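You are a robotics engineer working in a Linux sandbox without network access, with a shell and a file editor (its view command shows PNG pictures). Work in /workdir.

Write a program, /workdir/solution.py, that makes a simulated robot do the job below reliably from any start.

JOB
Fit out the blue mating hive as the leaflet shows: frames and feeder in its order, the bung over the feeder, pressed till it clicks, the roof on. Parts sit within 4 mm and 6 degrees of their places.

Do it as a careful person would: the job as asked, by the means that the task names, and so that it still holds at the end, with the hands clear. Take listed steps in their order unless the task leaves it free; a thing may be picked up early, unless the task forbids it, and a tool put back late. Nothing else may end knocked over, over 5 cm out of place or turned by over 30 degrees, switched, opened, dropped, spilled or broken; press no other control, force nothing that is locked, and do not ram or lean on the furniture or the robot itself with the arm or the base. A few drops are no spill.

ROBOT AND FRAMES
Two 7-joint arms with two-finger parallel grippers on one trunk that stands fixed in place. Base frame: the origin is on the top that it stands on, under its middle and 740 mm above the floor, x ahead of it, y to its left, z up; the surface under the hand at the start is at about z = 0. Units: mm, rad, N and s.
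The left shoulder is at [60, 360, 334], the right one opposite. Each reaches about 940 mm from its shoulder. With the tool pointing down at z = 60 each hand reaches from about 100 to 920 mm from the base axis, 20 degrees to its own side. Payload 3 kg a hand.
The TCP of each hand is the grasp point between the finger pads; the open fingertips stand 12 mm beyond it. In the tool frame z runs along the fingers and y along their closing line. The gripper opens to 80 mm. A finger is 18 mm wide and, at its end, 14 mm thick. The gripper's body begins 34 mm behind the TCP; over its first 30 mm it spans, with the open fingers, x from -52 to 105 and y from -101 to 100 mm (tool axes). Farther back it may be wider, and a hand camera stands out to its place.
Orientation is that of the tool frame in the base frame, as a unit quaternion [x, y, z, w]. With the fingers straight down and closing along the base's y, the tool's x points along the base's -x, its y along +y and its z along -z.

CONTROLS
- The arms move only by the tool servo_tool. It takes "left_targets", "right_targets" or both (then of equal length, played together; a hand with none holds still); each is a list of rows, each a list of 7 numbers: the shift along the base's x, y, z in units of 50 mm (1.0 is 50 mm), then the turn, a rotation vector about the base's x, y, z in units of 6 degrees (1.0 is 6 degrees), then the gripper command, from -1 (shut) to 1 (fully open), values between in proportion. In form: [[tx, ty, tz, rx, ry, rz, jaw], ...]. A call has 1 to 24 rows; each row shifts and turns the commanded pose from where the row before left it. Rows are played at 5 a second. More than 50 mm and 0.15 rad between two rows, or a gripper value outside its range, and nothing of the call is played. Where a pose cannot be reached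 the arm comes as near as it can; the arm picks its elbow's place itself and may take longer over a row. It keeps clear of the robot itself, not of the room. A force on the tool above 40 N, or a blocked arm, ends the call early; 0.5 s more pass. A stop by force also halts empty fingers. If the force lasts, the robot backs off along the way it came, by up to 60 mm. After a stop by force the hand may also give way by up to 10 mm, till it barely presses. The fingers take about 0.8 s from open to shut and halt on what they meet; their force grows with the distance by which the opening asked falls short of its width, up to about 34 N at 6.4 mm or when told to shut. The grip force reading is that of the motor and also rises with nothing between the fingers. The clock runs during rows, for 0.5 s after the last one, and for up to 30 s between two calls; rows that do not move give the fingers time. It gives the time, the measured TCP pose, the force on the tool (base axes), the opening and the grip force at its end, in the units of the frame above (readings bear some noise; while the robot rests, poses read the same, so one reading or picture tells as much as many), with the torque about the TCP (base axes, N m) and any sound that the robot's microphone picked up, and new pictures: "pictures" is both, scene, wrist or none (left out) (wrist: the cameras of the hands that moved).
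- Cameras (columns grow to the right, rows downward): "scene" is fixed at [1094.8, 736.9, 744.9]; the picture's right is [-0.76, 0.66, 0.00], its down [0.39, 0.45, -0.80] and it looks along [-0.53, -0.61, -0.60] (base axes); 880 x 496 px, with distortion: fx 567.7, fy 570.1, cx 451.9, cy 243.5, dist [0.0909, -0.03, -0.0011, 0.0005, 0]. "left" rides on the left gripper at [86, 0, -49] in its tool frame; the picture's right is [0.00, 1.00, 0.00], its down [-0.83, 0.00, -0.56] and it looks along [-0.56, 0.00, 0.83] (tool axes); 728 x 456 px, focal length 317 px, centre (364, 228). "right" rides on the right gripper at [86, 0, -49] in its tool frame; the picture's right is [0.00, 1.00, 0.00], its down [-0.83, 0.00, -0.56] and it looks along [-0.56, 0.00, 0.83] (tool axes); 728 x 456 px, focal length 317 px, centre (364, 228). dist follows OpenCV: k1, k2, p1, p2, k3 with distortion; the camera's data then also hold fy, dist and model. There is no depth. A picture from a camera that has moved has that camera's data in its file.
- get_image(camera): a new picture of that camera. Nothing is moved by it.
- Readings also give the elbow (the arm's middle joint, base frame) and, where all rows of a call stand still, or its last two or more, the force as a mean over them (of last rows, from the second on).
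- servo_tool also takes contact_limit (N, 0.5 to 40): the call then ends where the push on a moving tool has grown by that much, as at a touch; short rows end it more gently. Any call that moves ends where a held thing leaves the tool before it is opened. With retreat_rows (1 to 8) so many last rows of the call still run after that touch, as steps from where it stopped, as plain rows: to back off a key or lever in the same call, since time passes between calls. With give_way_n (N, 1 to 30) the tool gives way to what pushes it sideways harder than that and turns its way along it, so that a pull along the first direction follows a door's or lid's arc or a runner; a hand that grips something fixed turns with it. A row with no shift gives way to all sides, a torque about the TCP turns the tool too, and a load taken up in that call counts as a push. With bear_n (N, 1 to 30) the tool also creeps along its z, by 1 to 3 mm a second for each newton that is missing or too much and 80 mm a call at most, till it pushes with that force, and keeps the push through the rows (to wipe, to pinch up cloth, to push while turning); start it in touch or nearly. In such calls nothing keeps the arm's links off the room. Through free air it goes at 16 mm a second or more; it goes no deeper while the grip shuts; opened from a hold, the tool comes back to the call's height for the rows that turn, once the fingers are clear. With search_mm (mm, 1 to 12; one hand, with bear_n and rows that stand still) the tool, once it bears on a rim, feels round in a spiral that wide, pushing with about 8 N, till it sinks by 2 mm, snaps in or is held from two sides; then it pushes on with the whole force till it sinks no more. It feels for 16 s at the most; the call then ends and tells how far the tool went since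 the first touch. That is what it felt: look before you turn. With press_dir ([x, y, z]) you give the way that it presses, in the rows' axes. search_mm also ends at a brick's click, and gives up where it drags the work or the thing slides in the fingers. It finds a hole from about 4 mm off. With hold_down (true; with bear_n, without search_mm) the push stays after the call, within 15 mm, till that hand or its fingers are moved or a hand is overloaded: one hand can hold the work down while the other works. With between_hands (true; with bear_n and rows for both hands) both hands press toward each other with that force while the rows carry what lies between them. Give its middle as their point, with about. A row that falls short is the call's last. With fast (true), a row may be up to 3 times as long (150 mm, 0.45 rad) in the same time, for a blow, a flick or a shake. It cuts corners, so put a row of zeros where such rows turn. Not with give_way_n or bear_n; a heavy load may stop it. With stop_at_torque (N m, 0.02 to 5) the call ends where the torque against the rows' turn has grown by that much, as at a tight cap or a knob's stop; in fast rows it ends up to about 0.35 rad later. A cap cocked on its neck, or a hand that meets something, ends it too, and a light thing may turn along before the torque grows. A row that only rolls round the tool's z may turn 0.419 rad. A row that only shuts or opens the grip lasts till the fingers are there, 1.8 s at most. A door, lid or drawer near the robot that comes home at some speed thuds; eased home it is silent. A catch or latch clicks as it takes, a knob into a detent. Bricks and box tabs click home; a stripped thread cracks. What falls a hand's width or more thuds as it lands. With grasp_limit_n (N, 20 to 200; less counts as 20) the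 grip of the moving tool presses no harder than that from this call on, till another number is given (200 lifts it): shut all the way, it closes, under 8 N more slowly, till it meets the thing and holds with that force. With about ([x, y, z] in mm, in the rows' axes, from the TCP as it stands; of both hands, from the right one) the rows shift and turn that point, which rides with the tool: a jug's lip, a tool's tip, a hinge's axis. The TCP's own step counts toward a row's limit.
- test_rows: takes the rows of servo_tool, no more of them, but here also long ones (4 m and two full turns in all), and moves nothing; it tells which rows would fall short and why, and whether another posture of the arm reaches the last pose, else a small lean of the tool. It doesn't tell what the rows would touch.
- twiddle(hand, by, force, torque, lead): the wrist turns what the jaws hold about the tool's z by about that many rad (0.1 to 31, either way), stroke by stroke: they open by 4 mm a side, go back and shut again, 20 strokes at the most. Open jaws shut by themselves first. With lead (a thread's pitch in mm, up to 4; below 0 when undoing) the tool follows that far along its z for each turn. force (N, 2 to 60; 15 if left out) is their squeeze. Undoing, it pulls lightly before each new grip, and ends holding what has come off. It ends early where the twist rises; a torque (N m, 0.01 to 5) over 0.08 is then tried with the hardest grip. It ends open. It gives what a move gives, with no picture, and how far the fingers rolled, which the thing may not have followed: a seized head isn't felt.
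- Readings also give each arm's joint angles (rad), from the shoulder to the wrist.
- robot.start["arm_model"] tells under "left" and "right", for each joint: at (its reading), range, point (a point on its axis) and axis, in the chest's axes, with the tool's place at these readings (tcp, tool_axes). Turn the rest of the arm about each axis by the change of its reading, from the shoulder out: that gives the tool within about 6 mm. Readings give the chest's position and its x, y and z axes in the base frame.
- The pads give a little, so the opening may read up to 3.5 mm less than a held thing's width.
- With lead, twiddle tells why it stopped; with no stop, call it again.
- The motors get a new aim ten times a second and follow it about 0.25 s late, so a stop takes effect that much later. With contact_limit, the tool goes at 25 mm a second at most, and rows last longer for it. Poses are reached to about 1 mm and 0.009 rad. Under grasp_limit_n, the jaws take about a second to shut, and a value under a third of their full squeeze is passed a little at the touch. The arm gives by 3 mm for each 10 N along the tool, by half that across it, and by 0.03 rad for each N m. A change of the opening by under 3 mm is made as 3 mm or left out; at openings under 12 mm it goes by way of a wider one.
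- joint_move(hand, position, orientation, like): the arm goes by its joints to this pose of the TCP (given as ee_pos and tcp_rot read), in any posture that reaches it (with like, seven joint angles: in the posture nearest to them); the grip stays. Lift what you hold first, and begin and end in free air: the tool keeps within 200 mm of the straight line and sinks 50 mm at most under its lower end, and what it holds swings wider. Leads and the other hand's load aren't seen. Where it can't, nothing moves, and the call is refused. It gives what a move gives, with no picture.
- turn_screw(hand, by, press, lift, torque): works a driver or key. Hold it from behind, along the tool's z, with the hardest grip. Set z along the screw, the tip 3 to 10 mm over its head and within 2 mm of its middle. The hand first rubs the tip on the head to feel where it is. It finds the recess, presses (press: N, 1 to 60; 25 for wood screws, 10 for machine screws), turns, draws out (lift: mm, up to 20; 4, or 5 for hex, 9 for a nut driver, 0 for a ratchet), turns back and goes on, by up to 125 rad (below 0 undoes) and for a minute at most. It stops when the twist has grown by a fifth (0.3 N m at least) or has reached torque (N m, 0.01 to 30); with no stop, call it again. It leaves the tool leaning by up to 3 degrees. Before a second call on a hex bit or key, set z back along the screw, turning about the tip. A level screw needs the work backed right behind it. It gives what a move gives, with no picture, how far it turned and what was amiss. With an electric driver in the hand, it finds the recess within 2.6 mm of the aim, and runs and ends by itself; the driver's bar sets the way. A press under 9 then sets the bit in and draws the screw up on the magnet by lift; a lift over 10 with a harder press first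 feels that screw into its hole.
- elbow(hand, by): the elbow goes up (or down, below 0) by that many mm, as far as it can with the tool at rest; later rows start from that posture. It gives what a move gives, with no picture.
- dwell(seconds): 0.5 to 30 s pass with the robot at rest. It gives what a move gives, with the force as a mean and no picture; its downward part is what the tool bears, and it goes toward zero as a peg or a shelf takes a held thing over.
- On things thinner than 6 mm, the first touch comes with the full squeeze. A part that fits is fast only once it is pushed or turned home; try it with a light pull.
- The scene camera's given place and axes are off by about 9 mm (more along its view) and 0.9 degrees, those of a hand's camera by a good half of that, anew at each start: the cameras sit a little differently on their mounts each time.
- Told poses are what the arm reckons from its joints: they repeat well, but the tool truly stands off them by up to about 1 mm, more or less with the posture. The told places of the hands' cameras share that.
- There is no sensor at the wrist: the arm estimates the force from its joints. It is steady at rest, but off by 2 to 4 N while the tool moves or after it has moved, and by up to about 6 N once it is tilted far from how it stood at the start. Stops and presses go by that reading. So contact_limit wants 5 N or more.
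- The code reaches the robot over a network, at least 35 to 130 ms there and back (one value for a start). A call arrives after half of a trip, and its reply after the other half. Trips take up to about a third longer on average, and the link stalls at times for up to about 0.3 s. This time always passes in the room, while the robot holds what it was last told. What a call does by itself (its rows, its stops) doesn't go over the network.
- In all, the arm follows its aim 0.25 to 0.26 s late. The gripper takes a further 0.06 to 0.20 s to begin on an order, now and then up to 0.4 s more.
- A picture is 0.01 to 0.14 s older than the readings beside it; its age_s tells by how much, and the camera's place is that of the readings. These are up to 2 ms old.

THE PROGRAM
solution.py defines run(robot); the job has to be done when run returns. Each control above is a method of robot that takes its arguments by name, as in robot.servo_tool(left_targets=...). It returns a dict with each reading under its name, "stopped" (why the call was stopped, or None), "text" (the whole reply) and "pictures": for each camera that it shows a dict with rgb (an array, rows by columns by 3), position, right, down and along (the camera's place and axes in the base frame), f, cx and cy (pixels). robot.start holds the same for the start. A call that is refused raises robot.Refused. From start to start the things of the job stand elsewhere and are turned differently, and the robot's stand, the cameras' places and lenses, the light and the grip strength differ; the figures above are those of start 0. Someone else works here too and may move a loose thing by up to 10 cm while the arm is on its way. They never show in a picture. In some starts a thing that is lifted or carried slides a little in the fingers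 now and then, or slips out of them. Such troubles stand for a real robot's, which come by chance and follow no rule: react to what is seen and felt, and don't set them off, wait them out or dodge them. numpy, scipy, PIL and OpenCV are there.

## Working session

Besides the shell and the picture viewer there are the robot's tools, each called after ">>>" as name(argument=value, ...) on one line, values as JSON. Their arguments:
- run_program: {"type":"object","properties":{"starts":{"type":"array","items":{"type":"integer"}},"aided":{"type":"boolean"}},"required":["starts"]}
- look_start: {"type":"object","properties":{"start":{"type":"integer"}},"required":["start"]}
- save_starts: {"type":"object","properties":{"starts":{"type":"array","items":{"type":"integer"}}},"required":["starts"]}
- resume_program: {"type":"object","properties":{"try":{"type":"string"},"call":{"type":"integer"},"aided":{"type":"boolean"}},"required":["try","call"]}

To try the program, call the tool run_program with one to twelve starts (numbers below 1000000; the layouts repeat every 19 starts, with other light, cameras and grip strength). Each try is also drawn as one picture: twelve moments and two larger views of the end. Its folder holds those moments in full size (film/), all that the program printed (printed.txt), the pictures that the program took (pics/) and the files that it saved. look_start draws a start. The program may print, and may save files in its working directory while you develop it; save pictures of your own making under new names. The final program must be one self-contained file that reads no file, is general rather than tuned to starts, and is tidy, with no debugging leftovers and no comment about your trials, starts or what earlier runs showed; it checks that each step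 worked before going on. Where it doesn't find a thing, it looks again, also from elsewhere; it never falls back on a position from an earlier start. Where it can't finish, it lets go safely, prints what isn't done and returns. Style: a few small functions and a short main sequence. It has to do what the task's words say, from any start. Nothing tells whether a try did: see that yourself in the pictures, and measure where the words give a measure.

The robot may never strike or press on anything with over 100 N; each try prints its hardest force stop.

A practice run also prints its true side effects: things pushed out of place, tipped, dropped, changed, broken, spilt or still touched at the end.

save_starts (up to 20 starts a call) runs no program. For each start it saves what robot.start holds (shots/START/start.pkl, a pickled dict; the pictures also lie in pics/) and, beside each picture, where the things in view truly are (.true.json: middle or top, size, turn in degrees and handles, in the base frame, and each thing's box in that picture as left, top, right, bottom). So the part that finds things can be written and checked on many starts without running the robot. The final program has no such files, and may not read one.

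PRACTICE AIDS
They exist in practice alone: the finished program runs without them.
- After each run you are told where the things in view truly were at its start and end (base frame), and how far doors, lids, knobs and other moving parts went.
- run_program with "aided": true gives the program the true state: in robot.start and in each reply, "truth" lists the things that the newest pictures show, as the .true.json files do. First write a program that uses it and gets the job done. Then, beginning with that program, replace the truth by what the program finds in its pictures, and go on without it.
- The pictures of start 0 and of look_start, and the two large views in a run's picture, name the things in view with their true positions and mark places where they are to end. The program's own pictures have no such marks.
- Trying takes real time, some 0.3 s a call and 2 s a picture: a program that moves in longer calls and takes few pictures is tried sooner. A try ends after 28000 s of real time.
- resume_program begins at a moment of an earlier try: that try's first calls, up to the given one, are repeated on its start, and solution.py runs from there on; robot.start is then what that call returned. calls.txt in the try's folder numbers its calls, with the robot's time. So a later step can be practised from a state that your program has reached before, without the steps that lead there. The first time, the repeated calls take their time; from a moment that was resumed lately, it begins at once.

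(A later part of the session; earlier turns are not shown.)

```bash
cd /workdir; ls -la . dev runs runs/005_start5 runs/005_start5/pics; cat dev/p1_geom.py dev/armx.py
```

```text
.:
total 48
drwxr-xr-x  8 agent agent  4096 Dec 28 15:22 .
drwxr-xr-x 22 root  root   4096 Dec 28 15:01 ..
drwxr-xr-x  2 agent agent  4096 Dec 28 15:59 dev
drwxr-xr-x  2 agent agent  4096 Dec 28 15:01 pics
drwxr-xr-x 11 agent agent  4096 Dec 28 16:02 runs
drwxr-xr-x 21 agent agent  4096 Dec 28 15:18 shots
-rw-r--r--  1 agent agent 14547 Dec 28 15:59 solution.py
drwxr-xr-x  3 agent agent  4096 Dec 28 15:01 start0
drwxr-xr-x  2 agent agent  4096 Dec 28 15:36 v

dev:
total 64
drwxr-xr-x 2 agent agent 4096 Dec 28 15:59 .
drwxr-xr-x 8 agent agent 4096 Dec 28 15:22 ..
-rw-r--r-- 1 agent agent 3098 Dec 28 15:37 armx.py
-rw-r--r-- 1 agent agent 2464 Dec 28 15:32 calib_sift.py
-rw-r--r-- 1 agent agent 7541 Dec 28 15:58 dims.py
-rw-r--r-- 1 agent agent 1386 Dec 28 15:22 e1.py
-rw-r--r-- 1 agent agent 1365 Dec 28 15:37 e2.py
-rw-r--r-- 1 agent agent 1955 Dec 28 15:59 e3.py
-rw-r--r-- 1 agent agent 2231 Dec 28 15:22 lib0.py
-rw-r--r-- 1 agent agent 1744 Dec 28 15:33 meas.py
-rw-r--r-- 1 agent agent 4115 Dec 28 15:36 p1_geom.py
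-rw-r--r-- 1 agent agent 5379 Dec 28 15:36 p3_fit.py
-rw-r--r-- 1 agent agent  515 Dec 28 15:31 sheet.py

runs:
total 44
drwxr-xr-x 11 agent agent 4096 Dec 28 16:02 .
drwxr-xr-x  8 agent agent 4096 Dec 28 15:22 ..
drwxr-xr-x  3 agent agent 4096 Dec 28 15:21 002_start5
drwxr-xr-x  4 agent agent 4096 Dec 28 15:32 003_start0
drwxr-xr-x  4 agent agent 4096 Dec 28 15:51 004_start0
drwxr-xr-x  4 agent agent 4096 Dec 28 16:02 005_start10
drwxr-xr-x  4 agent agent 4096 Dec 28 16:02 005_start13
drwxr-xr-x  4 agent agent 4096 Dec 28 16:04 005_start15
drwxr-xr-x  4 agent agent 4096 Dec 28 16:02 005_start2
drwxr-xr-x  4 agent agent 4096 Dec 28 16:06 005_start5
drwxr-xr-x  4 agent agent 4096 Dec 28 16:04 005_start9

runs/005_start5:
total 1648
drwxr-xr-x  4 agent agent    4096 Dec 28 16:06 .
drwxr-xr-x 11 agent agent    4096 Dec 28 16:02 ..
-rw-r--r--  1 agent agent     385 Jan  1  1970 calls.txt
drwxr-xr-x  2 agent agent    4096 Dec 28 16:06 film
-rw-r--r--  1 agent agent 1640009 Jan  1  1970 film.png
drwxr-xr-x  2 agent agent    4096 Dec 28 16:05 pics
-rw-r--r--  1 agent agent    5798 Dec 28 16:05 printed.txt
-rw-r--r--  1 agent agent   14547 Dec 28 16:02 solution.py

runs/005_start5/pics:
total 10092
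drwxr-xr-x 2 agent agent   4096 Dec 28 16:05 .
drwxr-xr-x 4 agent agent   4096 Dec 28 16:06 ..
-rw-r--r-- 1 agent agent    189 Jan  1  1970 000_left.json
-rw-r--r-- 1 agent agent 467203 Jan  1  1970 000_left.png
-rw-r--r-- 1 agent agent    192 Jan  1  1970 000_right.json
-rw-r--r-- 1 agent agent 511331 Jan  1  1970 000_right.png
-rw-r--r-- 1 agent agent    273 Jan  1  1970 000_scene.json
-rw-r--r-- 1 agent agent 719467 Jan  1  1970 000_scene.png
-rw-r--r-- 1 agent agent    186 Jan  1  1970 001_left.json
-rw-r--r-- 1 agent agent 440248 Jan  1  1970 001_left.png
-rw-r--r-- 1 agent agent    189 Jan  1  1970 001_right.json
-rw-r--r-- 1 agent agent 469924 Jan  1  1970 001_right.png
-rw-r--r-- 1 agent agent    195 Jan  1  1970 003_right.json
-rw-r--r-- 1 agent agent 535967 Jan  1  1970 003_right.png
-rw-r--r-- 1 agent agent    197 Jan  1  1970 005_right.json
-rw-r--r-- 1 agent agent 537456 Jan  1  1970 005_right.png
-rw-r--r-- 1 agent agent    196 Jan  1  1970 006_right.json
-rw-r--r-- 1 agent agent 526865 Jan  1  1970 006_right.png
-rw-r--r-- 1 agent agent    196 Jan  1  1970 009_left.json
-rw-r--r-- 1 agent agent 517904 Jan  1  1970 009_left.png
-rw-r--r-- 1 agent agent    198 Jan  1  1970 010_left.json
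-rw-r--r-- 1 agent agent 485737 Jan  1  1970 010_left.png
-rw-r--r-- 1 agent agent    196 Jan  1  1970 011_left.json
-rw-r--r-- 1 agent agent 484502 Jan  1  1970 011_left.png
-rw-r--r-- 1 agent agent    197 Jan  1  1970 018_left.json
-rw-r--r-- 1 agent agent 417080 Jan  1  1970 018_left.png
-rw-r--r-- 1 agent agent    273 Jan  1  1970 018_scene.json
-rw-r--r-- 1 agent agent 721943 Jan  1  1970 018_scene.png
-rw-r--r-- 1 agent agent    192 Jan  1  1970 019_left.json
-rw-r--r-- 1 agent agent 396296 Jan  1  1970 019_left.png
-rw-r--r-- 1 agent agent    273 Jan  1  1970 019_scene.json
-rw-r--r-- 1 agent agent 719525 Jan  1  1970 019_scene.png
-rw-r--r-- 1 agent agent    194 Jan  1  1970 021_left.json
-rw-r--r-- 1 agent agent 367962 Jan  1  1970 021_left.png
-rw-r--r-- 1 agent agent    273 Jan  1  1970 021_scene.json
-rw-r--r-- 1 agent agent 720816 Jan  1  1970 021_scene.png
-rw-r--r-- 1 agent agent    195 Jan  1  1970 023_left.json
-rw-r--r-- 1 agent agent 452326 Jan  1  1970 023_left.png
-rw-r--r-- 1 agent agent    273 Jan  1  1970 023_scene.json
-rw-r--r-- 1 agent agent 721483 Jan  1  1970 023_scene.png
"""Fits out the mating hive: floor slide, entrance block, frames, crown board, queen cage, bung, roof.

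Parts are found by fitting models of their edges to the hand cameras' pictures. Poses are 4 x 4
matrices in mm; angles given to helpers are in degrees.
"""
import cv2
import numpy as np
from scipy.spatial import ConvexHull
from scipy.spatial.transform import Rotation

inv = np.linalg.inv
norm = np.linalg.norm


# ---------------------------------------------------------------- poses

def pose(x=0., y=0., z=0., yaw=0., pitch=0., roll=0.):
    T = np.eye(4)
    T[:3, :3] = Rotation.from_euler('ZYX', [yaw, pitch, roll], degrees=True).as_matrix()
    T[:3, 3] = x, y, z
    return T


def twist(step):
    """The pose for a shift (mm) and a rotation vector (degrees)."""
    T = np.eye(4)
    T[:3, :3] = cv2.Rodrigues(np.radians(step[3:]))[0]
    T[:3, 3] = step[:3]
    return T


def untwist(T):
    return np.r_[T[:3, 3], Rotation.from_matrix(T[:3, :3]).as_rotvec(degrees=True)]


def apply(T, points):
    return np.asarray(points, float) @ T[:3, :3].T + T[:3, 3]


def heading(T):
    return np.degrees(np.arctan2(T[1, 0], T[0, 0]))


def wrap(angle):
    return (angle + 180) % 360 - 180


def apart(A, B):
    """Distance (mm) and angle (degrees) between two poses."""
    step = untwist(inv(A) @ B)
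    return norm(step[:3]), norm(step[3:])


# ---------------------------------------------------------------- shapes

def prism(outline, low, high, axes=(0, 1, 2)):
    corners = np.zeros((2, len(outline), 3))
    corners[:, :, axes[:2]] = outline
    corners[:, :, axes[2]] = [[low], [high]]
    return corners


def rectangle(x0, x1, y0, y1):
    return [(x0, y0), (x1, y0), (x1, y1), (x0, y1)]


def circle(x, radius):
    return [(x + radius * np.cos(a), radius * np.sin(a)) for a in np.arange(24) * np.pi / 12]


def box(x0, x1, y0, y1, z0, z1):
    return prism(rectangle(x0, x1, y0, y1), z0, z1)


def loop(outline, level, axes=(0, 1, 2)):
    ring = prism(outline, level, level, axes)[0]
    return list(zip(ring, np.roll(ring, -1, 0)))


def tongue(half, length, cut_x, cut_y):
    """Outline of a plate whose leading corners are cut off."""
    right = [(half, 0), (half, length - cut_y), (half - cut_x, length)]
    return right + [(-x, y) for x, y in right[::-1]]


class Shape:
    """Convex solids, whose edges count where they form the outline, and lines that always count."""

    def __init__(self, solids, lines=(), colour=None, spacing=4., cores=()):
        self.colour = colour
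        self.corners = np.concatenate([s.reshape(-1, 3) for s in [*solids, *cores]])
        self.planes = [np.unique(ConvexHull(s.reshape(-1, 3)).equations.round(6), axis=0)
                       for s in [*solids, *cores]]
        edges = [(a, b, True) for a, b in lines]
        for low, high in solids:
            for starts, ends in ((low, np.roll(low, -1, 0)), (high, np.roll(high, -1, 0)), (low, high)):
                edges += [(a, b, False) for a, b in zip(starts, ends)]
        points, tangents, marked = [], [], []
        for a, b, mark in edges:
            a, b = np.array(a, float), np.array(b, float)
            count = max(1, int(norm(b - a) / spacing))
            points += [a + (b - a) * (k + .5) / count for k in range(count)]
            tangents += [(b - a) / norm(b - a)] * count
            marked += [mark] * count
        self.points, self.tangents, self.marked = np.array(points), np.array(tangents), np.array(marked)

    def entry(self, T, eye, targets):
        """How far along each ray from eye (0) to its target (1) the shape begins; inf for a miss."""
        back = inv(T)
        eye = apply(back, eye)
        rays = apply(back, targets) - eye
        first = np.full(len(rays), np.inf)
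        for planes in self.planes:
            slope = rays @ planes[:, :3].T + 1e-12
            cross = -(planes[:, :3] @ eye + planes[:, 3]) / slope
            enter = np.where(slope < 0, cross, 0).max(1)
            leave = np.where(slope > 0, cross, np.inf).min(1)
            first = np.minimum(first, np.where(enter < leave, enter, np.inf))
        return first

import time
DOWN=pose(pitch=180)
CAMERA=np.eye(4); CAMERA[:3,:3]=np.array([[0,1,0],[-np.cos(.5986),0,-np.sin(.5986)],[-np.sin(.5986),0,np.cos(.5986)]]).T; CAMERA[:3,3]=86,0,-49
FINGER=Shape([box(-11,11,-2,17,-14,14),prism([(3,-14),(17,-14),(33,-45),(3,-45)],-13,13,(1,2,0))])
def tool(x,y,z,yaw=0,pitch=0,roll=0): return pose(x,y,z,yaw,pitch,roll)@DOWN
def angles(T): return Rotation.from_matrix((T@DOWN)[:3,:3]).as_euler('ZYX',degrees=True)
def up(T,dz): return pose(z=dz)@T
class Arm:
    def __init__(s,robot,name):
        s.robot,s.name,s.side=robot,name,1 if name=='left' else -1
        s.jaw=1.; s.mount=np.eye(4); s.read(robot.start); s.aim=s.pose.copy()
    def read(s,r):
        s.reply=r; s.pose=pose(*r[s.name+'_ee_pos']); s.pose[:3,:3]=Rotation.from_quat(r[s.name+'_tcp_rot']).as_matrix()
        s.opening=r[s.name+'_gripper_width']; s.force=np.array(r[s.name+'_force']); s.joints=r[s.name+'_joint angles']
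    def bearing(s,T): return np.degrees(np.arctan2(T[1,3]-360*s.side,T[0,3]-60))
    def path(s,goals,step,turn):
        T=s.aim; a=angles(T); now=s.bearing(T)+s.side*np.degrees(s.joints[6]); a[0]=now+wrap(a[0]-now); out=[]
        for G in goals:
            b=angles(G); mid=s.bearing(G)-45*s.side
            b[0]=a[0]+wrap(b[0]-a[0]) if abs(wrap(b[0]-a[0]))<20 else mid+wrap(b[0]-mid)
            n=int(max(norm(G[:3,3]-T[:3,3])/step,abs(b-a).sum()/turn)+.999) or 1
            out+=[tool(*(T[:3,3]+(G[:3,3]-T[:3,3])*k/n),*(a+(b-a)*k/n)) for k in range(1,n+1)]
            T,a=G,b
        return out
    def move(s,*goals,step=48.,turn=8.3,rest=0,opening=None,tag='',**options):
        if opening is not None: s.jaw=opening/40-1
        poses=s.path(goals,step,turn); poses+=[poses[-1] if poses else s.aim]*rest
        t=time.time(); t0=s.reply['time_s']
        for i in range(0,len(poses),24):
            rows=[]
            for P in poses[i:i+24]:
                rows.append([*((P[:3,3]-s.aim[:3,3])/50).tolist(),*(Rotation.from_matrix(P[:3,:3]@s.aim[:3,:3].T).as_rotvec(degrees=True)/6).tolist(),float(s.jaw)]); s.aim=P
            s.read(s.robot.servo_tool(**{s.name+'_targets':rows},**options))
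            if s.reply['stopped']: break
        err=np.r_[s.pose[:3,3]-s.aim[:3,3],Rotation.from_matrix(s.pose[:3,:3]@s.aim[:3,:3].T).as_rotvec(degrees=True)]
        snd=[l for l in s.reply['text'].split('\n') if 'sound' in l or 'click' in l or 'heard' in l]
        print(s.name[0],tag,s.pose[:3,3].round(1),angles(s.pose).round(1),'err',err.round(1),'f',s.force,'w',s.opening,s.reply[s.name+'_grip_force'],'q7',s.joints[6],'t',s.reply['time_s'],'real %.1f'%(time.time()-t),s.reply['stopped'] or '',snd or '')
        if s.reply['stopped']: s.aim=s.pose.copy()
        return s.reply['stopped']
    def look(s):
        t=time.time(); r=s.robot.get_image(camera=s.name); print('  pic real %.1f'%(time.time()-t))
        return View(r['pictures'][s.name],s.mount,s.opening)
def aimed(target,dist,yaw,pitch):
    T=tool(0,0,0,yaw,pitch); E=T@CAMERA
    T[:3,3]=np.array(target,float)-dist*E[:3,2]-E[:3,3]; return T
np.set_printoptions(suppress=True,linewidth=200)
```

```bash
cd /workdir; cat dev/p3_fit.py dev/e3.py; cat dev/dims.py
```

```text
# ---------------------------------------------------------------- seeing

def ramp(value, low, high):
    return np.clip((value - low) / (high - low), 0, 1)


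def likeness(rgb, colour):
    """0 to 1 for each pixel: how well it suits the named colour."""
    r, g, b = np.moveaxis(np.log(rgb + 6), -1, 0)
    warm, pale = r - g, b - g
    if colour == 'blue':
        return ramp(b - r + .5 * (g - r), -.12, .08)
    if colour == 'white':
        return ramp(warm, .32, .22) * ramp(pale, -.45, -.3) * ramp(warm, -.05, .02) * ramp(g, 4.2, 4.8)
    if colour == 'red':
        return ramp(warm, .6, .9) * ramp(pale, -.55, -.35)
    if colour == 'orange':
        return ramp(warm, .65, .85) * ramp(pale, -.4, -.6)
    if colour == 'yellow':
        return ramp(warm, .36, .26) * ramp(warm, -.1, 0) * ramp(pale, -.3, -.5)
    if colour == 'green':
        return ramp(warm, -.1, -.3) * ramp(pale, -.2, -.4)
    if colour == 'brown':
        return ramp(warm, .2, .35) * ramp(pale, -.55, -.35) * ramp(g, 4.8, 4.4)
    return np.zeros_like(r)


class View:
    """One picture of a hand camera; eye is the camera's told pose, and mount corrects it."""

    def __init__(self, picture, mount, opening=80.):
        self.rgb = picture['rgb'].astype(np.float32)
        self.focus, self.centre = picture['f'], np.array([picture['cx'], picture['cy']]) - .5
        self.told = pose(*picture['position'])
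        axes = np.array([picture['right'], picture['down'], picture['along']]).T
        self.told[:3, :3] = Rotation.from_matrix(axes).as_matrix()
        self.tool = self.told @ inv(CAMERA)
        self.mount = mount
        self.fingers = [(FINGER, self.tool @ pose(yaw=turn) @ pose(y=opening / 2)) for turn in (0, 180)]

    @property
    def eye(self):
        return self.told @ self.mount

    def project(self, points, eye=None):
        local = apply(inv(self.eye if eye is None else eye), points)
        return local[..., :2] / np.maximum(local[..., 2:], 1) * self.focus + self.centre

    def inside(self, pixels, margin=4):
        return ((pixels > margin) & (pixels < np.array(self.rgb.shape[1::-1]) - margin)).all(-1)

    def sample(self, pixels):
        pixels = pixels.astype(np.float32)
        return cv2.remap(self.rgb, pixels[..., 0], pixels[..., 1], cv2.INTER_LINEAR,
                         borderMode=cv2.BORDER_REPLICATE)


def visible_edges(view, shape, T, blockers):
    """The shape's edge points that this view should show: index, pixel, outward normal, on the outline."""
    eye = view.eye
    points = apply(T, shape.points)
    pixels = view.project(points)
    along = view.project(points + shape.tangents @ T[:3, :3].T) - pixels
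    ranges = norm(points - eye[:3, 3], axis=1)
    keep = view.inside(pixels) & (norm(along, axis=1) * ranges > .25 * view.focus)
    keep &= (points - eye[:3, 3]) @ eye[:3, 2] > 20
    for other, place in [(shape, T), *view.fingers, *blockers]:
        keep[keep] = other.entry(place, eye[:3, 3], points[keep]) > 1 - .8 / ranges[keep]
    index = np.flatnonzero(keep)
    normals = along[index] @ [[0, 1], [-1, 0]] / norm(along[index], axis=1, keepdims=True)
    aside = normals @ eye[:3, :2].T * (ranges[index, None] / view.focus * .7)
    covered = [np.isfinite(shape.entry(T, eye[:3, 3], points[index] + s * aside)) for s in (1, -1)]
    normals[covered[0]] *= -1
    outline = covered[0] != covered[1]
    use = np.where(shape.marked[index], covered[0] & covered[1], outline)
    return index[use], pixels[index[use]], normals[use], outline[use]


def match_edges(view, shape, T, reach, blockers=()):
    """Pairs model edge points with picture edges up to reach pixels off; also counts those looked for."""
    index, pixels, normals, outline = visible_edges(view, shape, T, blockers)
    if not len(index):
        return index, pixels, normals, 0
    offsets = np.arange(-2 * int(reach) - 8, 2 * int(reach) + 9) / 2
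    across = pixels[:, None] + offsets[:, None] * normals[:, None]
    along = (normals @ [[0, 1], [-1, 0]])[:, None]
    profile = sum(view.sample(across + s * along) for s in (-1.5, 0, 1.5)) / 3
    change = norm(profile[:, 4:] - profile[:, :-4], axis=2)
    before, step, after = change[:, 3:-5], change[:, 4:-4], change[:, 5:-3]
    contrast = step / (norm(profile[:, 6:-6], axis=2) + 60)
    suits = likeness(profile, shape.colour)
    border = np.where(outline[:, None], suits[:, 1:-11] * (1 - suits[:, 11:-1]), 0)
    score = np.sqrt(contrast) * (.25 + border) * np.exp(-(offsets[6:-6] / reach) ** 2)
    score *= (step >= before) & (step > after) & (contrast > .035)
    pick = np.arange(len(index)), score.argmax(1)
    bend = np.minimum(before[pick] - 2 * step[pick] + after[pick], -1e-6)
    shift = offsets[6:-6][pick[1]] + .25 * (before[pick] - after[pick]) / bend
    found = score[pick] > 0
    return index[found], (pixels + shift[:, None] * normals)[found], normals[found], len(index)


def solve(residuals, sigma, start, softness):
    """Robust least squares for parameters that have a zero-mean prior of the given spread."""
    x = start.copy()
    for _ in range(3):
        r = residuals(x)
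        J = np.array([(residuals(x + 1e-3 * e) - r) / 1e-3 for e in np.eye(len(x))]).T
        weighted = J.T / (1 + (r / softness) ** 2) ** 2 / (2 * softness) ** 2
        x -= np.linalg.solve(weighted @ J + np.diag(sigma ** -2.), weighted @ r + x / sigma ** 2)
    return x

def rows_for(a,poses):
    rows=[]
    for P in poses:
        rows.append([*((P[:3,3]-a.aim[:3,3])/50).tolist(),*(Rotation.from_matrix(P[:3,:3]@a.aim[:3,:3].T).as_rotvec(degrees=True)/6).tolist(),float(a.jaw)]); a.aim=P
    return rows
def both(L,R,gl,gr):
    pl=L.path(gl,48,8.3); pr=R.path(gr,48,8.3); n=max(len(pl),len(pr))+1
    pl+=[pl[-1]]*(n-len(pl)); pr+=[pr[-1]]*(n-len(pr))
    r=L.robot.servo_tool(left_targets=rows_for(L,pl),right_targets=rows_for(R,pr),pictures='wrist'); L.read(r); R.read(r); print(r['stopped'],r['time_s'])
def run(robot):
    print('clock',time.time())
    L=Arm(robot,'left'); R=Arm(robot,'right')
    h=[t for t in robot.start['truth'] if t['name']=='hive body'][0]
    H=pose(*h['centre'][:2],0,h['yaw'])@pose(y=9); c=(*H[:2,3],90)
    both(L,R,[tool(583,300,400,0,34)],[tool(583,-280,400,0,34)])
    L.move(tool(450,560,400,-45,0),step=90,turn=16,fast=True)
    for yaw,pitch in ((45,30),(110,10),(180,-5)):
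        R.move(aimed(c,330,yaw,pitch),rest=1,step=90,turn=16,fast=True,pictures='wrist')
    R.move(tool(480,-350,400,90,0),step=90,turn=16,fast=True)
    for yaw,pitch in ((-45,30),(-110,10),(-180,-5)):
        L.move(aimed(c,330,yaw,pitch),rest=1,step=90,turn=16,fast=True,pictures='wrist')
    if abs(wrap(h['yaw']-90))>30:
        print(robot.test_rows(left_targets=[[0,0,-2,0,0,-20,1],[3,3,0,0,0,0,1]]))
        g=tool(0,68,128,180 if h['yaw']>90 else 0); G=H@g; E=pose(395,235,0,90)@g
        if h['yaw']<90: g=tool(0,68,128,180); G=H@g; E=pose(395,235,0,90)@g
        L.move(up(G,90),opening=50); L.move(G,step=20,contact_limit=None) if 0 else L.move(G,step=15)
        L.move(rest=1,opening=0,tag='shut'); L.move(up(G,130),step=20,rest=2,tag='lift',pictures='both'); print(L.reply['text'])
        L.move(up(E,130),step=25,turn=6,pictures='both'); L.move(up(E,25),step=25); L.move(E,step=5,pictures='both'); L.move(rest=1,opening=50); L.move(up(E,150),pictures='both')
    print('clock',time.time())
import sys; sys.path.insert(0,'/workdir/dev')
import json,glob,pickle
exec(open('/workdir/dev/p1_geom.py').read())
CAMERA=np.eye(4); CAMERA[:3,:3]=np.array([[0,1,0],[-np.cos(.5986),0,-np.sin(.5986)],[-np.sin(.5986),0,np.cos(.5986)]]).T; CAMERA[:3,3]=86,0,-49
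FINGER=Shape([box(-11,11,-2,17,-14,14),prism([(3,-14),(17,-14),(33,-45),(3,-45)],-13,13,(1,2,0))])
exec(open('/workdir/dev/p3_fit.py').read())
def loadviews(run,mounts):
    V={}
    for f in sorted(glob.glob(f'{run}/pics/*.png')):
        n,h=f.split('/')[-1][:-4].split('_')
        if h=='scene' or n=='000': continue
        j=json.load(open(f[:-4]+'.json')); j['rgb']=cv2.imread(f)[...,::-1]
        V[int(n)]=View(j,mounts[h]); V[int(n)].hand=h
    return V
def draw(v,items,crop=True,sc=2,reach=2):
    im=cv2.resize((255*(v.rgb[...,::-1]/255)**.7).astype(np.uint8),None,fx=sc,fy=sc,interpolation=cv2.INTER_CUBIC); A=[]
    for sh,T in items:
        i,px,n,o=visible_edges(v,sh,T,()); A.append(px)
        for p in px: cv2.circle(im,tuple(((p+.5)*sc*16-8).astype(int)),16,(255,255,0),-1,cv2.LINE_AA,4)
    A=np.vstack(A)
    if crop and len(A):
        a=np.maximum(A.min(0)-12,0)*sc; b=(A.max(0)+12)*sc; im=im[int(a[1]):int(b[1]),int(a[0]):int(b[0])]
    return im
def stack(ims,horiz=False):
    if horiz: return stack([i.transpose(1,0,2) for i in ims]).transpose(1,0,2)
    w=max(i.shape[1] for i in ims)
    return np.vstack([np.pad(i,((0,4),(0,w-i.shape[1]),(0,0))) for i in ims])
def flow(ims,W=1500):
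    rows=[[]]
    for i in ims:
        if rows[-1] and sum(j.shape[1]+4 for j in rows[-1])+i.shape[1]>W: rows.append([])
        rows[-1].append(i)
    return stack([stack(r,True) for r in rows])
def fitdims(make,P,T0,views,sp=3.,slack=(.4,.1),Tsig=(3,3,.3,.05,.05,2),reaches=(6,4,3,2,2),fixed=()):
    keys=[k for k in P if k not in fixed]; nk=len(keys)
    sigma=np.r_[[sp]*nk,Tsig,np.tile([slack[0]]*3+[slack[1]]*3,len(views))]; x=np.zeros(len(sigma)); m0=[v.mount.copy() for v in views]
    cur=lambda x:{**P,**{k:P[k]+x[i] for i,k in enumerate(keys)}}
    for reach in reaches:
        sh=make(**cur(x)); T=T0@twist(x[nk:nk+6]); xr=x.copy()
        dP=[]
        for i in range(nk):
            for e in (1e-4,-1e-4):
                y=x.copy(); y[i]+=e; q=make(**cur(y)).points
                if len(q)==len(sh.points): dP.append((q-sh.points)/e); break
            else: dP.append(sh.points*0)
        dP=np.array(dP).reshape(nk,-1,3) if nk else np.zeros((0,len(sh.points),3))
        for k,v in enumerate(views): v.mount=m0[k]@twist(x[nk+6+6*k:nk+12+6*k])
        M=[match_edges(v,sh,T,reach) for v in views]
        def res(y):
            pts=apply(T0@twist(y[nk:nk+6]),sh.points+np.tensordot(y[:nk]-xr[:nk],dP,1))
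            return np.concatenate([((v.project(pts[i],v.told@m0[k]@twist(y[nk+6+6*k:nk+12+6*k]))-px)*n).sum(1) for k,(v,(i,px,n,c)) in enumerate(zip(views,M))])
        x=solve(res,sigma,x,reach/2.5)
    r=res(x); T=T0@twist(x[nk:nk+6]); sh=make(**cur(x))
    print(make.__name__,{k:round(float(a),1) for k,a in cur(x).items()},'pose',T[:3,3].round(1),heading(T).round(2),'med',np.median(abs(r)).round(2),'inl',(abs(r)<1).sum(),'/',sum(m[3] for m in M))
    ims=[draw(v,[(sh,T)]) for v in views]
    print('   slack max',abs(x[nk+6:].reshape(-1,6)).max(0).round(2))
    for k,v in enumerate(views): v.mount=m0[k]
    return ims,cur(x),T
XZ=(0,2,1); YZ=(1,2,0)
def hive(hx=134,hy=78,top=157,ix=125,iy=69,bot=10,sx=76.5,s0=19,s1=28,e0=35,e1=105,ez0=42,ez1=60,l0=29,l1=113,ly=96,lz0=36,lz1=42):
    return Shape([box(-hx,hx,-hy,hy,bot,top),box(l0,l1,-ly,-hy,lz0,lz1)],
      loop(rectangle(-hx,hx,-hy,hy),top)+loop(rectangle(-ix,ix,-iy,iy),top)+loop(rectangle(-sx,sx,s0,s1),-hy,XZ)+loop(rectangle(e0,e1,ez0,ez1),-hy,XZ)[1:]+loop(rectangle(l0,l1,-ly,-hy),lz1)+loop(rectangle(l0,l1,-ly,-hy),lz0),'blue',5)
def slide(hx=75.5,L=130,cx=3,cy=8,t=7,lx=40,ly=6,lz0=0,lz=14,gx=6,gy=46,gz0=0,gz=22):
    return Shape([prism(tongue(hx,L,cx,cy),0,t),box(-lx,lx,-ly,0,lz0,lz),box(-gx,gx,-gy,-ly,gz0,gz)],(),'white',3)
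def block(hx=34.5,L=19,cx=2,cy=3,t=16,lx=39,ly=4,lz0=3,lz=20,gx=6,gy=30,gz0=0,gz=18):
    return Shape([prism(tongue(hx,L,cx,cy),0,t),box(-lx,lx,-ly,0,lz0,lz),box(-gx,gx,-gy,-ly,gz0,gz)],(),'red',2)
def cage(bx=6.5,by=16.5,fx=11,fy=22,f0=46,f1=49,tx=6,ty=16.5,top=72,b0=0):
    return Shape([box(-bx,bx,-by,by,b0,f0),box(-fx,fx,-fy,fy,f0,f1),box(-tx,tx,-ty,ty,f1,top)],(),'orange',2)
def bung(r=17,z0=8,z1=22):
    return Shape([prism(circle(0,r),z0,z1)],(),'brown',2)
def crown(hx=124,hy=68.5,t=8,g0=11,g1=25,gy=35,gz=28,s0=-43,s1=-29,sy=17.5,cx=90,r=12.5):
    return Shape([box(-hx,hx,-hy,hy,0,t),box(g0,g1,-gy,gy,t,gz)],loop(rectangle(s0,s1,-sy,sy),t)+loop(circle(cx,r),t)+loop(rectangle(g0,g1,-gy,gy),gz),None,4)
def roof(hx=146,hy=92,ez=20,rz=58,gx=60,gy=7,g0=56,gz=78,sx=143,sy=87,s0=0):
    return Shape([prism([(-hy,ez),(hy,ez),(0,rz)],-hx,hx,YZ),box(-gx,gx,-gy,gy,g0,gz),box(-sx,sx,-sy,sy,s0,ez)],loop(rectangle(-gx,gx,-gy,gy),gz)+loop(rectangle(-hx,hx,-hy,hy),ez)[::2]+[((s*hx,t*hy,ez),(s*hx,0,rz)) for s in (1,-1) for t in (1,-1)]+[((-hx,0,rz),(hx,0,rz))],None,4)
def frame(hx=9,hy=67,t=12):
    return Shape([box(-hx,hx,-hy,hy,-t,0)],loop(rectangle(-hx,hx,-hy,hy),0),None,3)
import inspect
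def defaults(f): return {k:p.default for k,p in inspect.signature(f).parameters.items()}
if __name__=='__main__':
    cal=pickle.load(open('runs/003_start0/cal.pkl','rb'))
    V=loadviews('runs/003_start0',{h:twist(np.r_[x[:3],np.degrees(x[3:6])]) for h,x in cal.items()})
    out={}
    for make,T,ids in [(hive,pose(401,-5,0,90.4),[3,6,8,11,15,18,20,27,37]),(slide,pose(612,-42,10,-97.4)@pose(y=-42),[3,8,15,18,20,25,27,30,32,37,42,47,50]),(block,pose(620,115,10,1)@pose(y=4),[8,25,27,30,32,35,37]),
        (cage,pose(628,-197,10,-175),[25,30,42,45,47,50,57,62]),(bung,pose(488,-191,21),[11,15,20,45,50,52,57,62]),(crown,pose(601,441,10,90),[74,79,81,84,86,89]),(roof,pose(536,-438,10,-76),[3,6,11,42,47,52,57,59,62]),
        (frame,pose(431,294,116,98),[74,76,79,81]),(frame,pose(425,334,116,98),[74,76,79,81]),(frame,pose(420,374,116,98),[74,76,79,81])]:
        ims,P,T=fitdims(make,defaults(make),T,[V[i] for i in ids]); out.setdefault(make.__name__,[]).extend(ims)
    pickle.dump(out,open('v/dims.pkl','wb'))
    cv2.imwrite('v/a.png',flow(out['block'][2:]+out['cage'][:6]+out['bung'][2:6]+out['frame'][:3]+out['frame'][4:7]))
def ortho(v,T,ex,ey,o,xr,yr,sc,grid=10):
    X,Y=np.meshgrid(np.arange(xr[0],xr[1],1/sc),np.arange(yr[1],yr[0],-1/sc))
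    uv=v.project(apply(T,np.array(o)+X[...,None]*np.array(ex)+Y[...,None]*np.array(ey))).astype(np.float32)
    im=cv2.remap(np.ascontiguousarray(v.rgb[...,::-1]),uv[...,0],uv[...,1],cv2.INTER_CUBIC).clip(0,255)
    im=(255*(im/255.)**.7).astype(np.uint8); g=im.copy()
    for x in range(int(np.ceil(xr[0]/grid))*grid,int(xr[1]),grid):
        c=int(round((x-xr[0])*sc)); cv2.line(g,(c,0),(c,im.shape[0]),(0,255,255),1)
        if sc*grid>35 or x%(2*grid)==0:
            for q in (im,g): cv2.putText(q,str(x),(c+1,10),0,.35,(0,255,0),1)
    for y in range(int(np.ceil(yr[0]/grid))*grid,int(yr[1]),grid):
        c=int(round((yr[1]-y)*sc)); cv2.line(g,(0,c),(im.shape[1],c),(0,255,255),1)
        for q in (im,g): cv2.putText(q,str(y),(0,c-1),0,.35,(0,255,0),1)
    return cv2.addWeighted(im,.72,g,.28,0)
DOWN=pose(pitch=180)
def tool(x,y,z,yaw=0,pitch=0,roll=0): return pose(x,y,z,yaw,pitch,roll)@DOWN
def mounts0():
    cal=pickle.load(open('/workdir/runs/003_start0/cal.pkl','rb'))
    return {h:twist(np.r_[x[:3],np.degrees(x[3:6])]) for h,x in cal.items()}
X,Y,Z=np.eye(3)
```

View /workdir/start0/pics/000_scene.png

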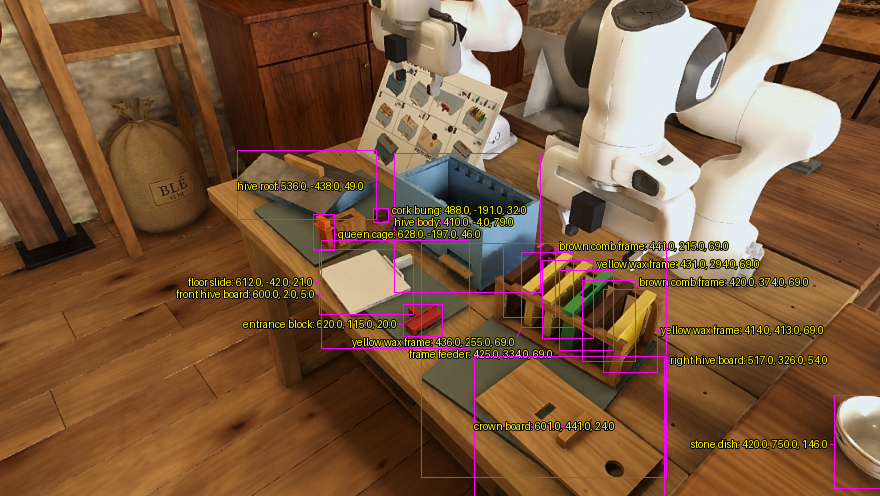

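```bash
cd /workdir; cat dev/sheet.py; cat v/tab.py; python3 v/tab.py; python3 dev/sheet.py v/s.png 2 1 runs/005_start5/pics/001_left.png runs/005_start5/pics/001_right.png runs/005_start2/pics/001_left.png runs/005_start2/pics/001_right.png runs/005_start13/pics/001_left.png runs/005_start13/pics/001_right.png
```

```text
import sys,cv2,glob,numpy as np
# usage: sheet.py out cols scale files...
out,cols,sc=sys.argv[1],int(sys.argv[2]),float(sys.argv[3])
ims=[]
for f in sys.argv[4:]:
    im=cv2.imread(f); im=cv2.resize(im,(int(728*sc),int(456*sc)),interpolation=cv2.INTER_AREA if sc<1 else cv2.INTER_CUBIC)
    cv2.putText(im,f.split('/')[-1][:-4],(4,14),0,0.5,(255,255,0),1); ims.append(im)
while len(ims)%cols: ims.append(np.zeros_like(ims[0]))
cv2.imwrite(out,np.vstack([np.hstack(ims[i:i+cols]) for i in range(0,len(ims),cols)]))
import json,pickle,numpy as np
names=['hive body','floor slide','entrance block','frame feeder','crown board','queen cage','cork bung','hive roof']
print(' '*3+''.join(f'{n:>18}' for n in names))
other={}
for i in range(19):
    T={}
    for c in ('scene','left','right'):
        for t in json.load(open(f'shots/{i}/pics/000_{c}.true.json'))['things']:
            T[t['name']]=t
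    print(f'{i:3}'+''.join('%18s'%('%d,%d,%d'%(T[n]['centre'][0],T[n]['centre'][1],T[n]['yaw'])+('*' if n=='queen cage' and T[n]['centre'][2]>47 else '')) if n in T else ' '*18 for n in names))
    for n,t in T.items():
        if n not in names and 'frame' not in n: other.setdefault(n,[]).append((i,[int(x) for x in t['centre']],int(t['yaw'])))
        if t['tilt']: print('tilt',t)
for n in other: print(n,other[n])
for i in range(19):
    d=pickle.load(open(f'shots/{i}/start.pkl','rb'))
    print(i,d['left_ee_pos'],d['right_ee_pos'],d['pictures']['scene']['position'],d['pictures']['scene']['f'],d['pictures']['left']['f'], 'dist' in d['pictures']['left'])
            hive body       floor slide    entrance block      frame feeder       crown board        queen cage         cork bung         hive roof
  0         410,-4,90       612,-42,-97         620,115,1        425,334,98        601,441,90     628,-197,-175       488,-191,90      536,-438,-76
  1        392,190,92        591,166,-6        610,308,84        391,553,87        570,524,87       632,-1,-128        473,-29,96      571,-252,139
  2        416,-93,90        612,-145,2         612,-1,92        393,247,92        602,291,98       649,-331,85       486,-342,96       494,-543,94
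  3        401,215,90      598,139,-175        602,287,90       392,541,108       569,578,108        621,-26,69       458,-45,101     527,-187,-169
  4        383,235,88       639,157,107        605,312,92        390,541,91       546,569,-87      598,-153,-56        439,-51,94       444,-260,94
  5       307,277,179       580,168,-10      647,302,-157        401,544,90        603,520,96       568,-49,93*        478,-54,93     526,-203,-177
  6        412,247,88         608,133,2       629,294,-12        394,589,95        575,585,95       579,-30,95*        489,-37,95      596,-260,128
  7        389,218,91        619,130,96      671,277,-124       417,533,101       598,547,101      638,-107,-90        487,-61,80      519,-253,-24
  8        371,250,92        572,193,-3        651,331,83        353,632,84        530,592,84         604,15,36         451,-5,92      487,-213,122
  9        397,239,86      597,101,-176       645,265,160        419,551,89        598,528,89       613,-69,-14       434,-76,100     557,-217,-172
 10        396,236,88         613,128,3        610,272,93        413,558,91        593,542,91        627,-17,17        457,-31,93      594,-216,-85
tilt {'name': 'hive roof', 'centre': [594.0, -216.0, 47.0], 'size': [292.0, 184.0, 78.0], 'yaw': -85.0, 'tilt': 3, 'foot_top_z': [0.0, 95.0], 'box': [0, 79, 255, 225]}
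 11         404,12,91         615,-55,1         617,89,91        402,378,75        571,313,75      644,-215,-75       473,-242,91      474,-453,-78
 12        404,231,89         600,156,0        605,300,90        444,544,90        624,523,90       662,17,-134         496,-2,88       567,-197,94
 13        389,241,89        588,121,-5        605,264,85        314,651,70      514,592,-114        641,-28,16        458,-54,90       546,-259,82
 14        395,238,91         610,171,7        598,314,97       394,560,100       575,571,100         643,21,85         480,11,88     507,-225,-109
 15       320,279,-18        588,171,-1         675,328,7        384,581,94        544,636,94       651,-33,175        499,-45,87      525,-257,-61
tilt {'name': 'entrance block', 'centre': [675.0, 328.0, 19.0], 'size': [78.0, 49.0, 20.0], 'yaw': 7.0, 'tilt': 16, 'foot_top_z': [-2.0, 41.0], 'box': [584, 182, 645, 232]}
 16        397,-12,93        593,-41,-4        609,102,86        388,362,97        591,372,89      583,-245,84*       493,-235,84      517,-391,174
 17        393,-21,93         614,-56,2         614,88,92        403,395,84        603,400,78     641,-244,-159       477,-261,91     521,-411,-179
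 18       331,277,169       616,138,-83      556,279,-107       405,574,101       585,590,101       549,-37,92*        459,-40,92      564,-202,176
right hive board [(0, [517, 326, 54], 98), (1, [480, 529, 54], 87), (2, [484, 230, 54], 92), (3, [483, 550, 54], 108), (4, [480, 522, 54], 91), (5, [491, 523, 54], 90), (6, [486, 577, 54], 95), (7, [509, 530, 54], 101), (8, [440, 602, 54], 84), (9, [508, 529, 54], 89), (10, [503, 540, 54], 91), (11, [484, 336, 54], 75), (13, [391, 601, 54], 70), (14, [486, 556, 54], 100), (15, [476, 568, 54], 94), (16, [479, 354, 54], 97), (17, [490, 366, 54], 84), (18, [497, 572, 54], 101)]
front hive board [(0, [600, 2, 5], 90), (1, [595, 211, 5], 84), (2, [611, -99, 5], 92), (3, [597, 189, 5], 90), (4, [604, 214, 5], 92), (5, [588, 213, 5], 80), (7, [599, 193, 5], 85), (8, [575, 239, 5], 87), (9, [598, 168, 5], 91), (10, [610, 174, 5], 93), (11, [614, -9, 5], 91), (12, [600, 202, 5], 90), (13, [591, 167, 5], 85), (15, [588, 217, 5], 89), (16, [596, 5, 5], 86), (17, [612, -10, 5], 92), (18, [593, 178, 5], 91)]
stone dish [(0, [420, 750, 146], 166), (11, [420, 750, 146], 166), (16, [420, 750, 146], 166), (17, [420, 750, 146], 166)]
left hive board [(1, [524, -132, 33], 96), (2, [536, -445, 33], 96), (3, [519, -143, 33], 101), (4, [486, -156, 33], 94), (5, [523, -159, 33], 93), (6, [537, -142, 33], 95), (7, [508, -174, 33], 80), (8, [495, -112, 33], 92), (9, [492, -176, 33], 100), (10, [503, -137, 33], 93), (12, [532, -111, 33], 88), (13, [498, -162, 33], 90), (14, [517, -98, 33], 88), (15, [533, -155, 33], 87), (18, [504, -147, 33], 92)]
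hive leaflet [(6, [219, -68, 133], 88), (12, [215, -85, 133], 89), (14, [219, -86, 133], 91)]
0 [546.6, 409.8, 316.7] [482.7, -48.8, 385.0] [1094.8  736.9  744.9] 567.7 317.0 False
1 [382.6, 508.8, 409.7] [559.2, 38.7, 324.9] [847.1 931.8 770.5] 549.1 317.0 False
2 [590.8, 303.6, 390.2] [563.8, -173.8, 373.0] [1175. -791.  754.] 561.7 317.0 False
3 [371.2, 533.0, 377.2] [483.7, 39.8, 371.1] [1177.8 -386.1 1248.5] 616.7 317.0 False
4 [368.8, 561.3, 406.3] [556.1, 66.2, 317.5] [1045.7  284.9 1489.6] 658.0 317.0 False
5 [464.9, 484.7, 308.2] [554.5, 77.3, 333.4] [1490.9  889.7 1423.7] 658.0 317.0 False
6 [434.7, 528.5, 371.4] [482.0, 52.1, 381.7] [1377.6 1009.6  972.9] 658.0 317.0 False
7 [429.9, 551.1, 359.6] [548.9, 109.6, 347.7] [1050.2 -643.6 1222.6] 566.2 317.0 False
8 [422.8, 522.0, 403.7] [628.3, 74.8, 303.8] [1137.9 1149.3 1007. ] 658.0 317.0 False
9 [424.4, 476.0, 392.6] [483.0, 40.7, 382.2] [1106.2  715.3  804. ] 598.3 317.0 False
10 [436.3, 542.8, 411.0] [510.2, 100.9, 387.3] [1143.  -800.2  986. ] 610.8 317.0 False
11 [530.6, 422.6, 343.7] [521.9, -71.0, 329.9] [1009.2 -544.5 1018.8] 464.2 317.0 False
12 [369.4, 562.7, 409.5] [482.6, 47.0, 336.9] [1003.8 -530.3  790.2] 436.2 317.0 False
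13 [384.6, 509.9, 405.1] [481.4, 52.7, 405.3] [ 997.2 -599.9 1286.8] 509.6 317.0 False
14 [459.7, 522.8, 393.9] [482.6, 49.5, 407.9] [1129.4 1067.3 1075.2] 658.0 317.0 False
15 [443.7, 503.9, 322.2] [544.7, 12.3, 324.7] [1181.1 -502.7 1269.5] 604.2 317.0 False
16 [510.4, 412.0, 301.6] [531.3, -76.6, 395.2] [1053.2 -599.6  864.7] 502.7 317.0 False
17 [438.8, 347.6, 324.5] [483.7, -37.4, 388.4] [1091.5 -674.1  776.3] 550.7 317.0 False
18 [361.7, 537.7, 326.7] [561.3, 36.7, 358.6] [ 949.3 1011.8 1224.4] 658.0 317.0 False
```

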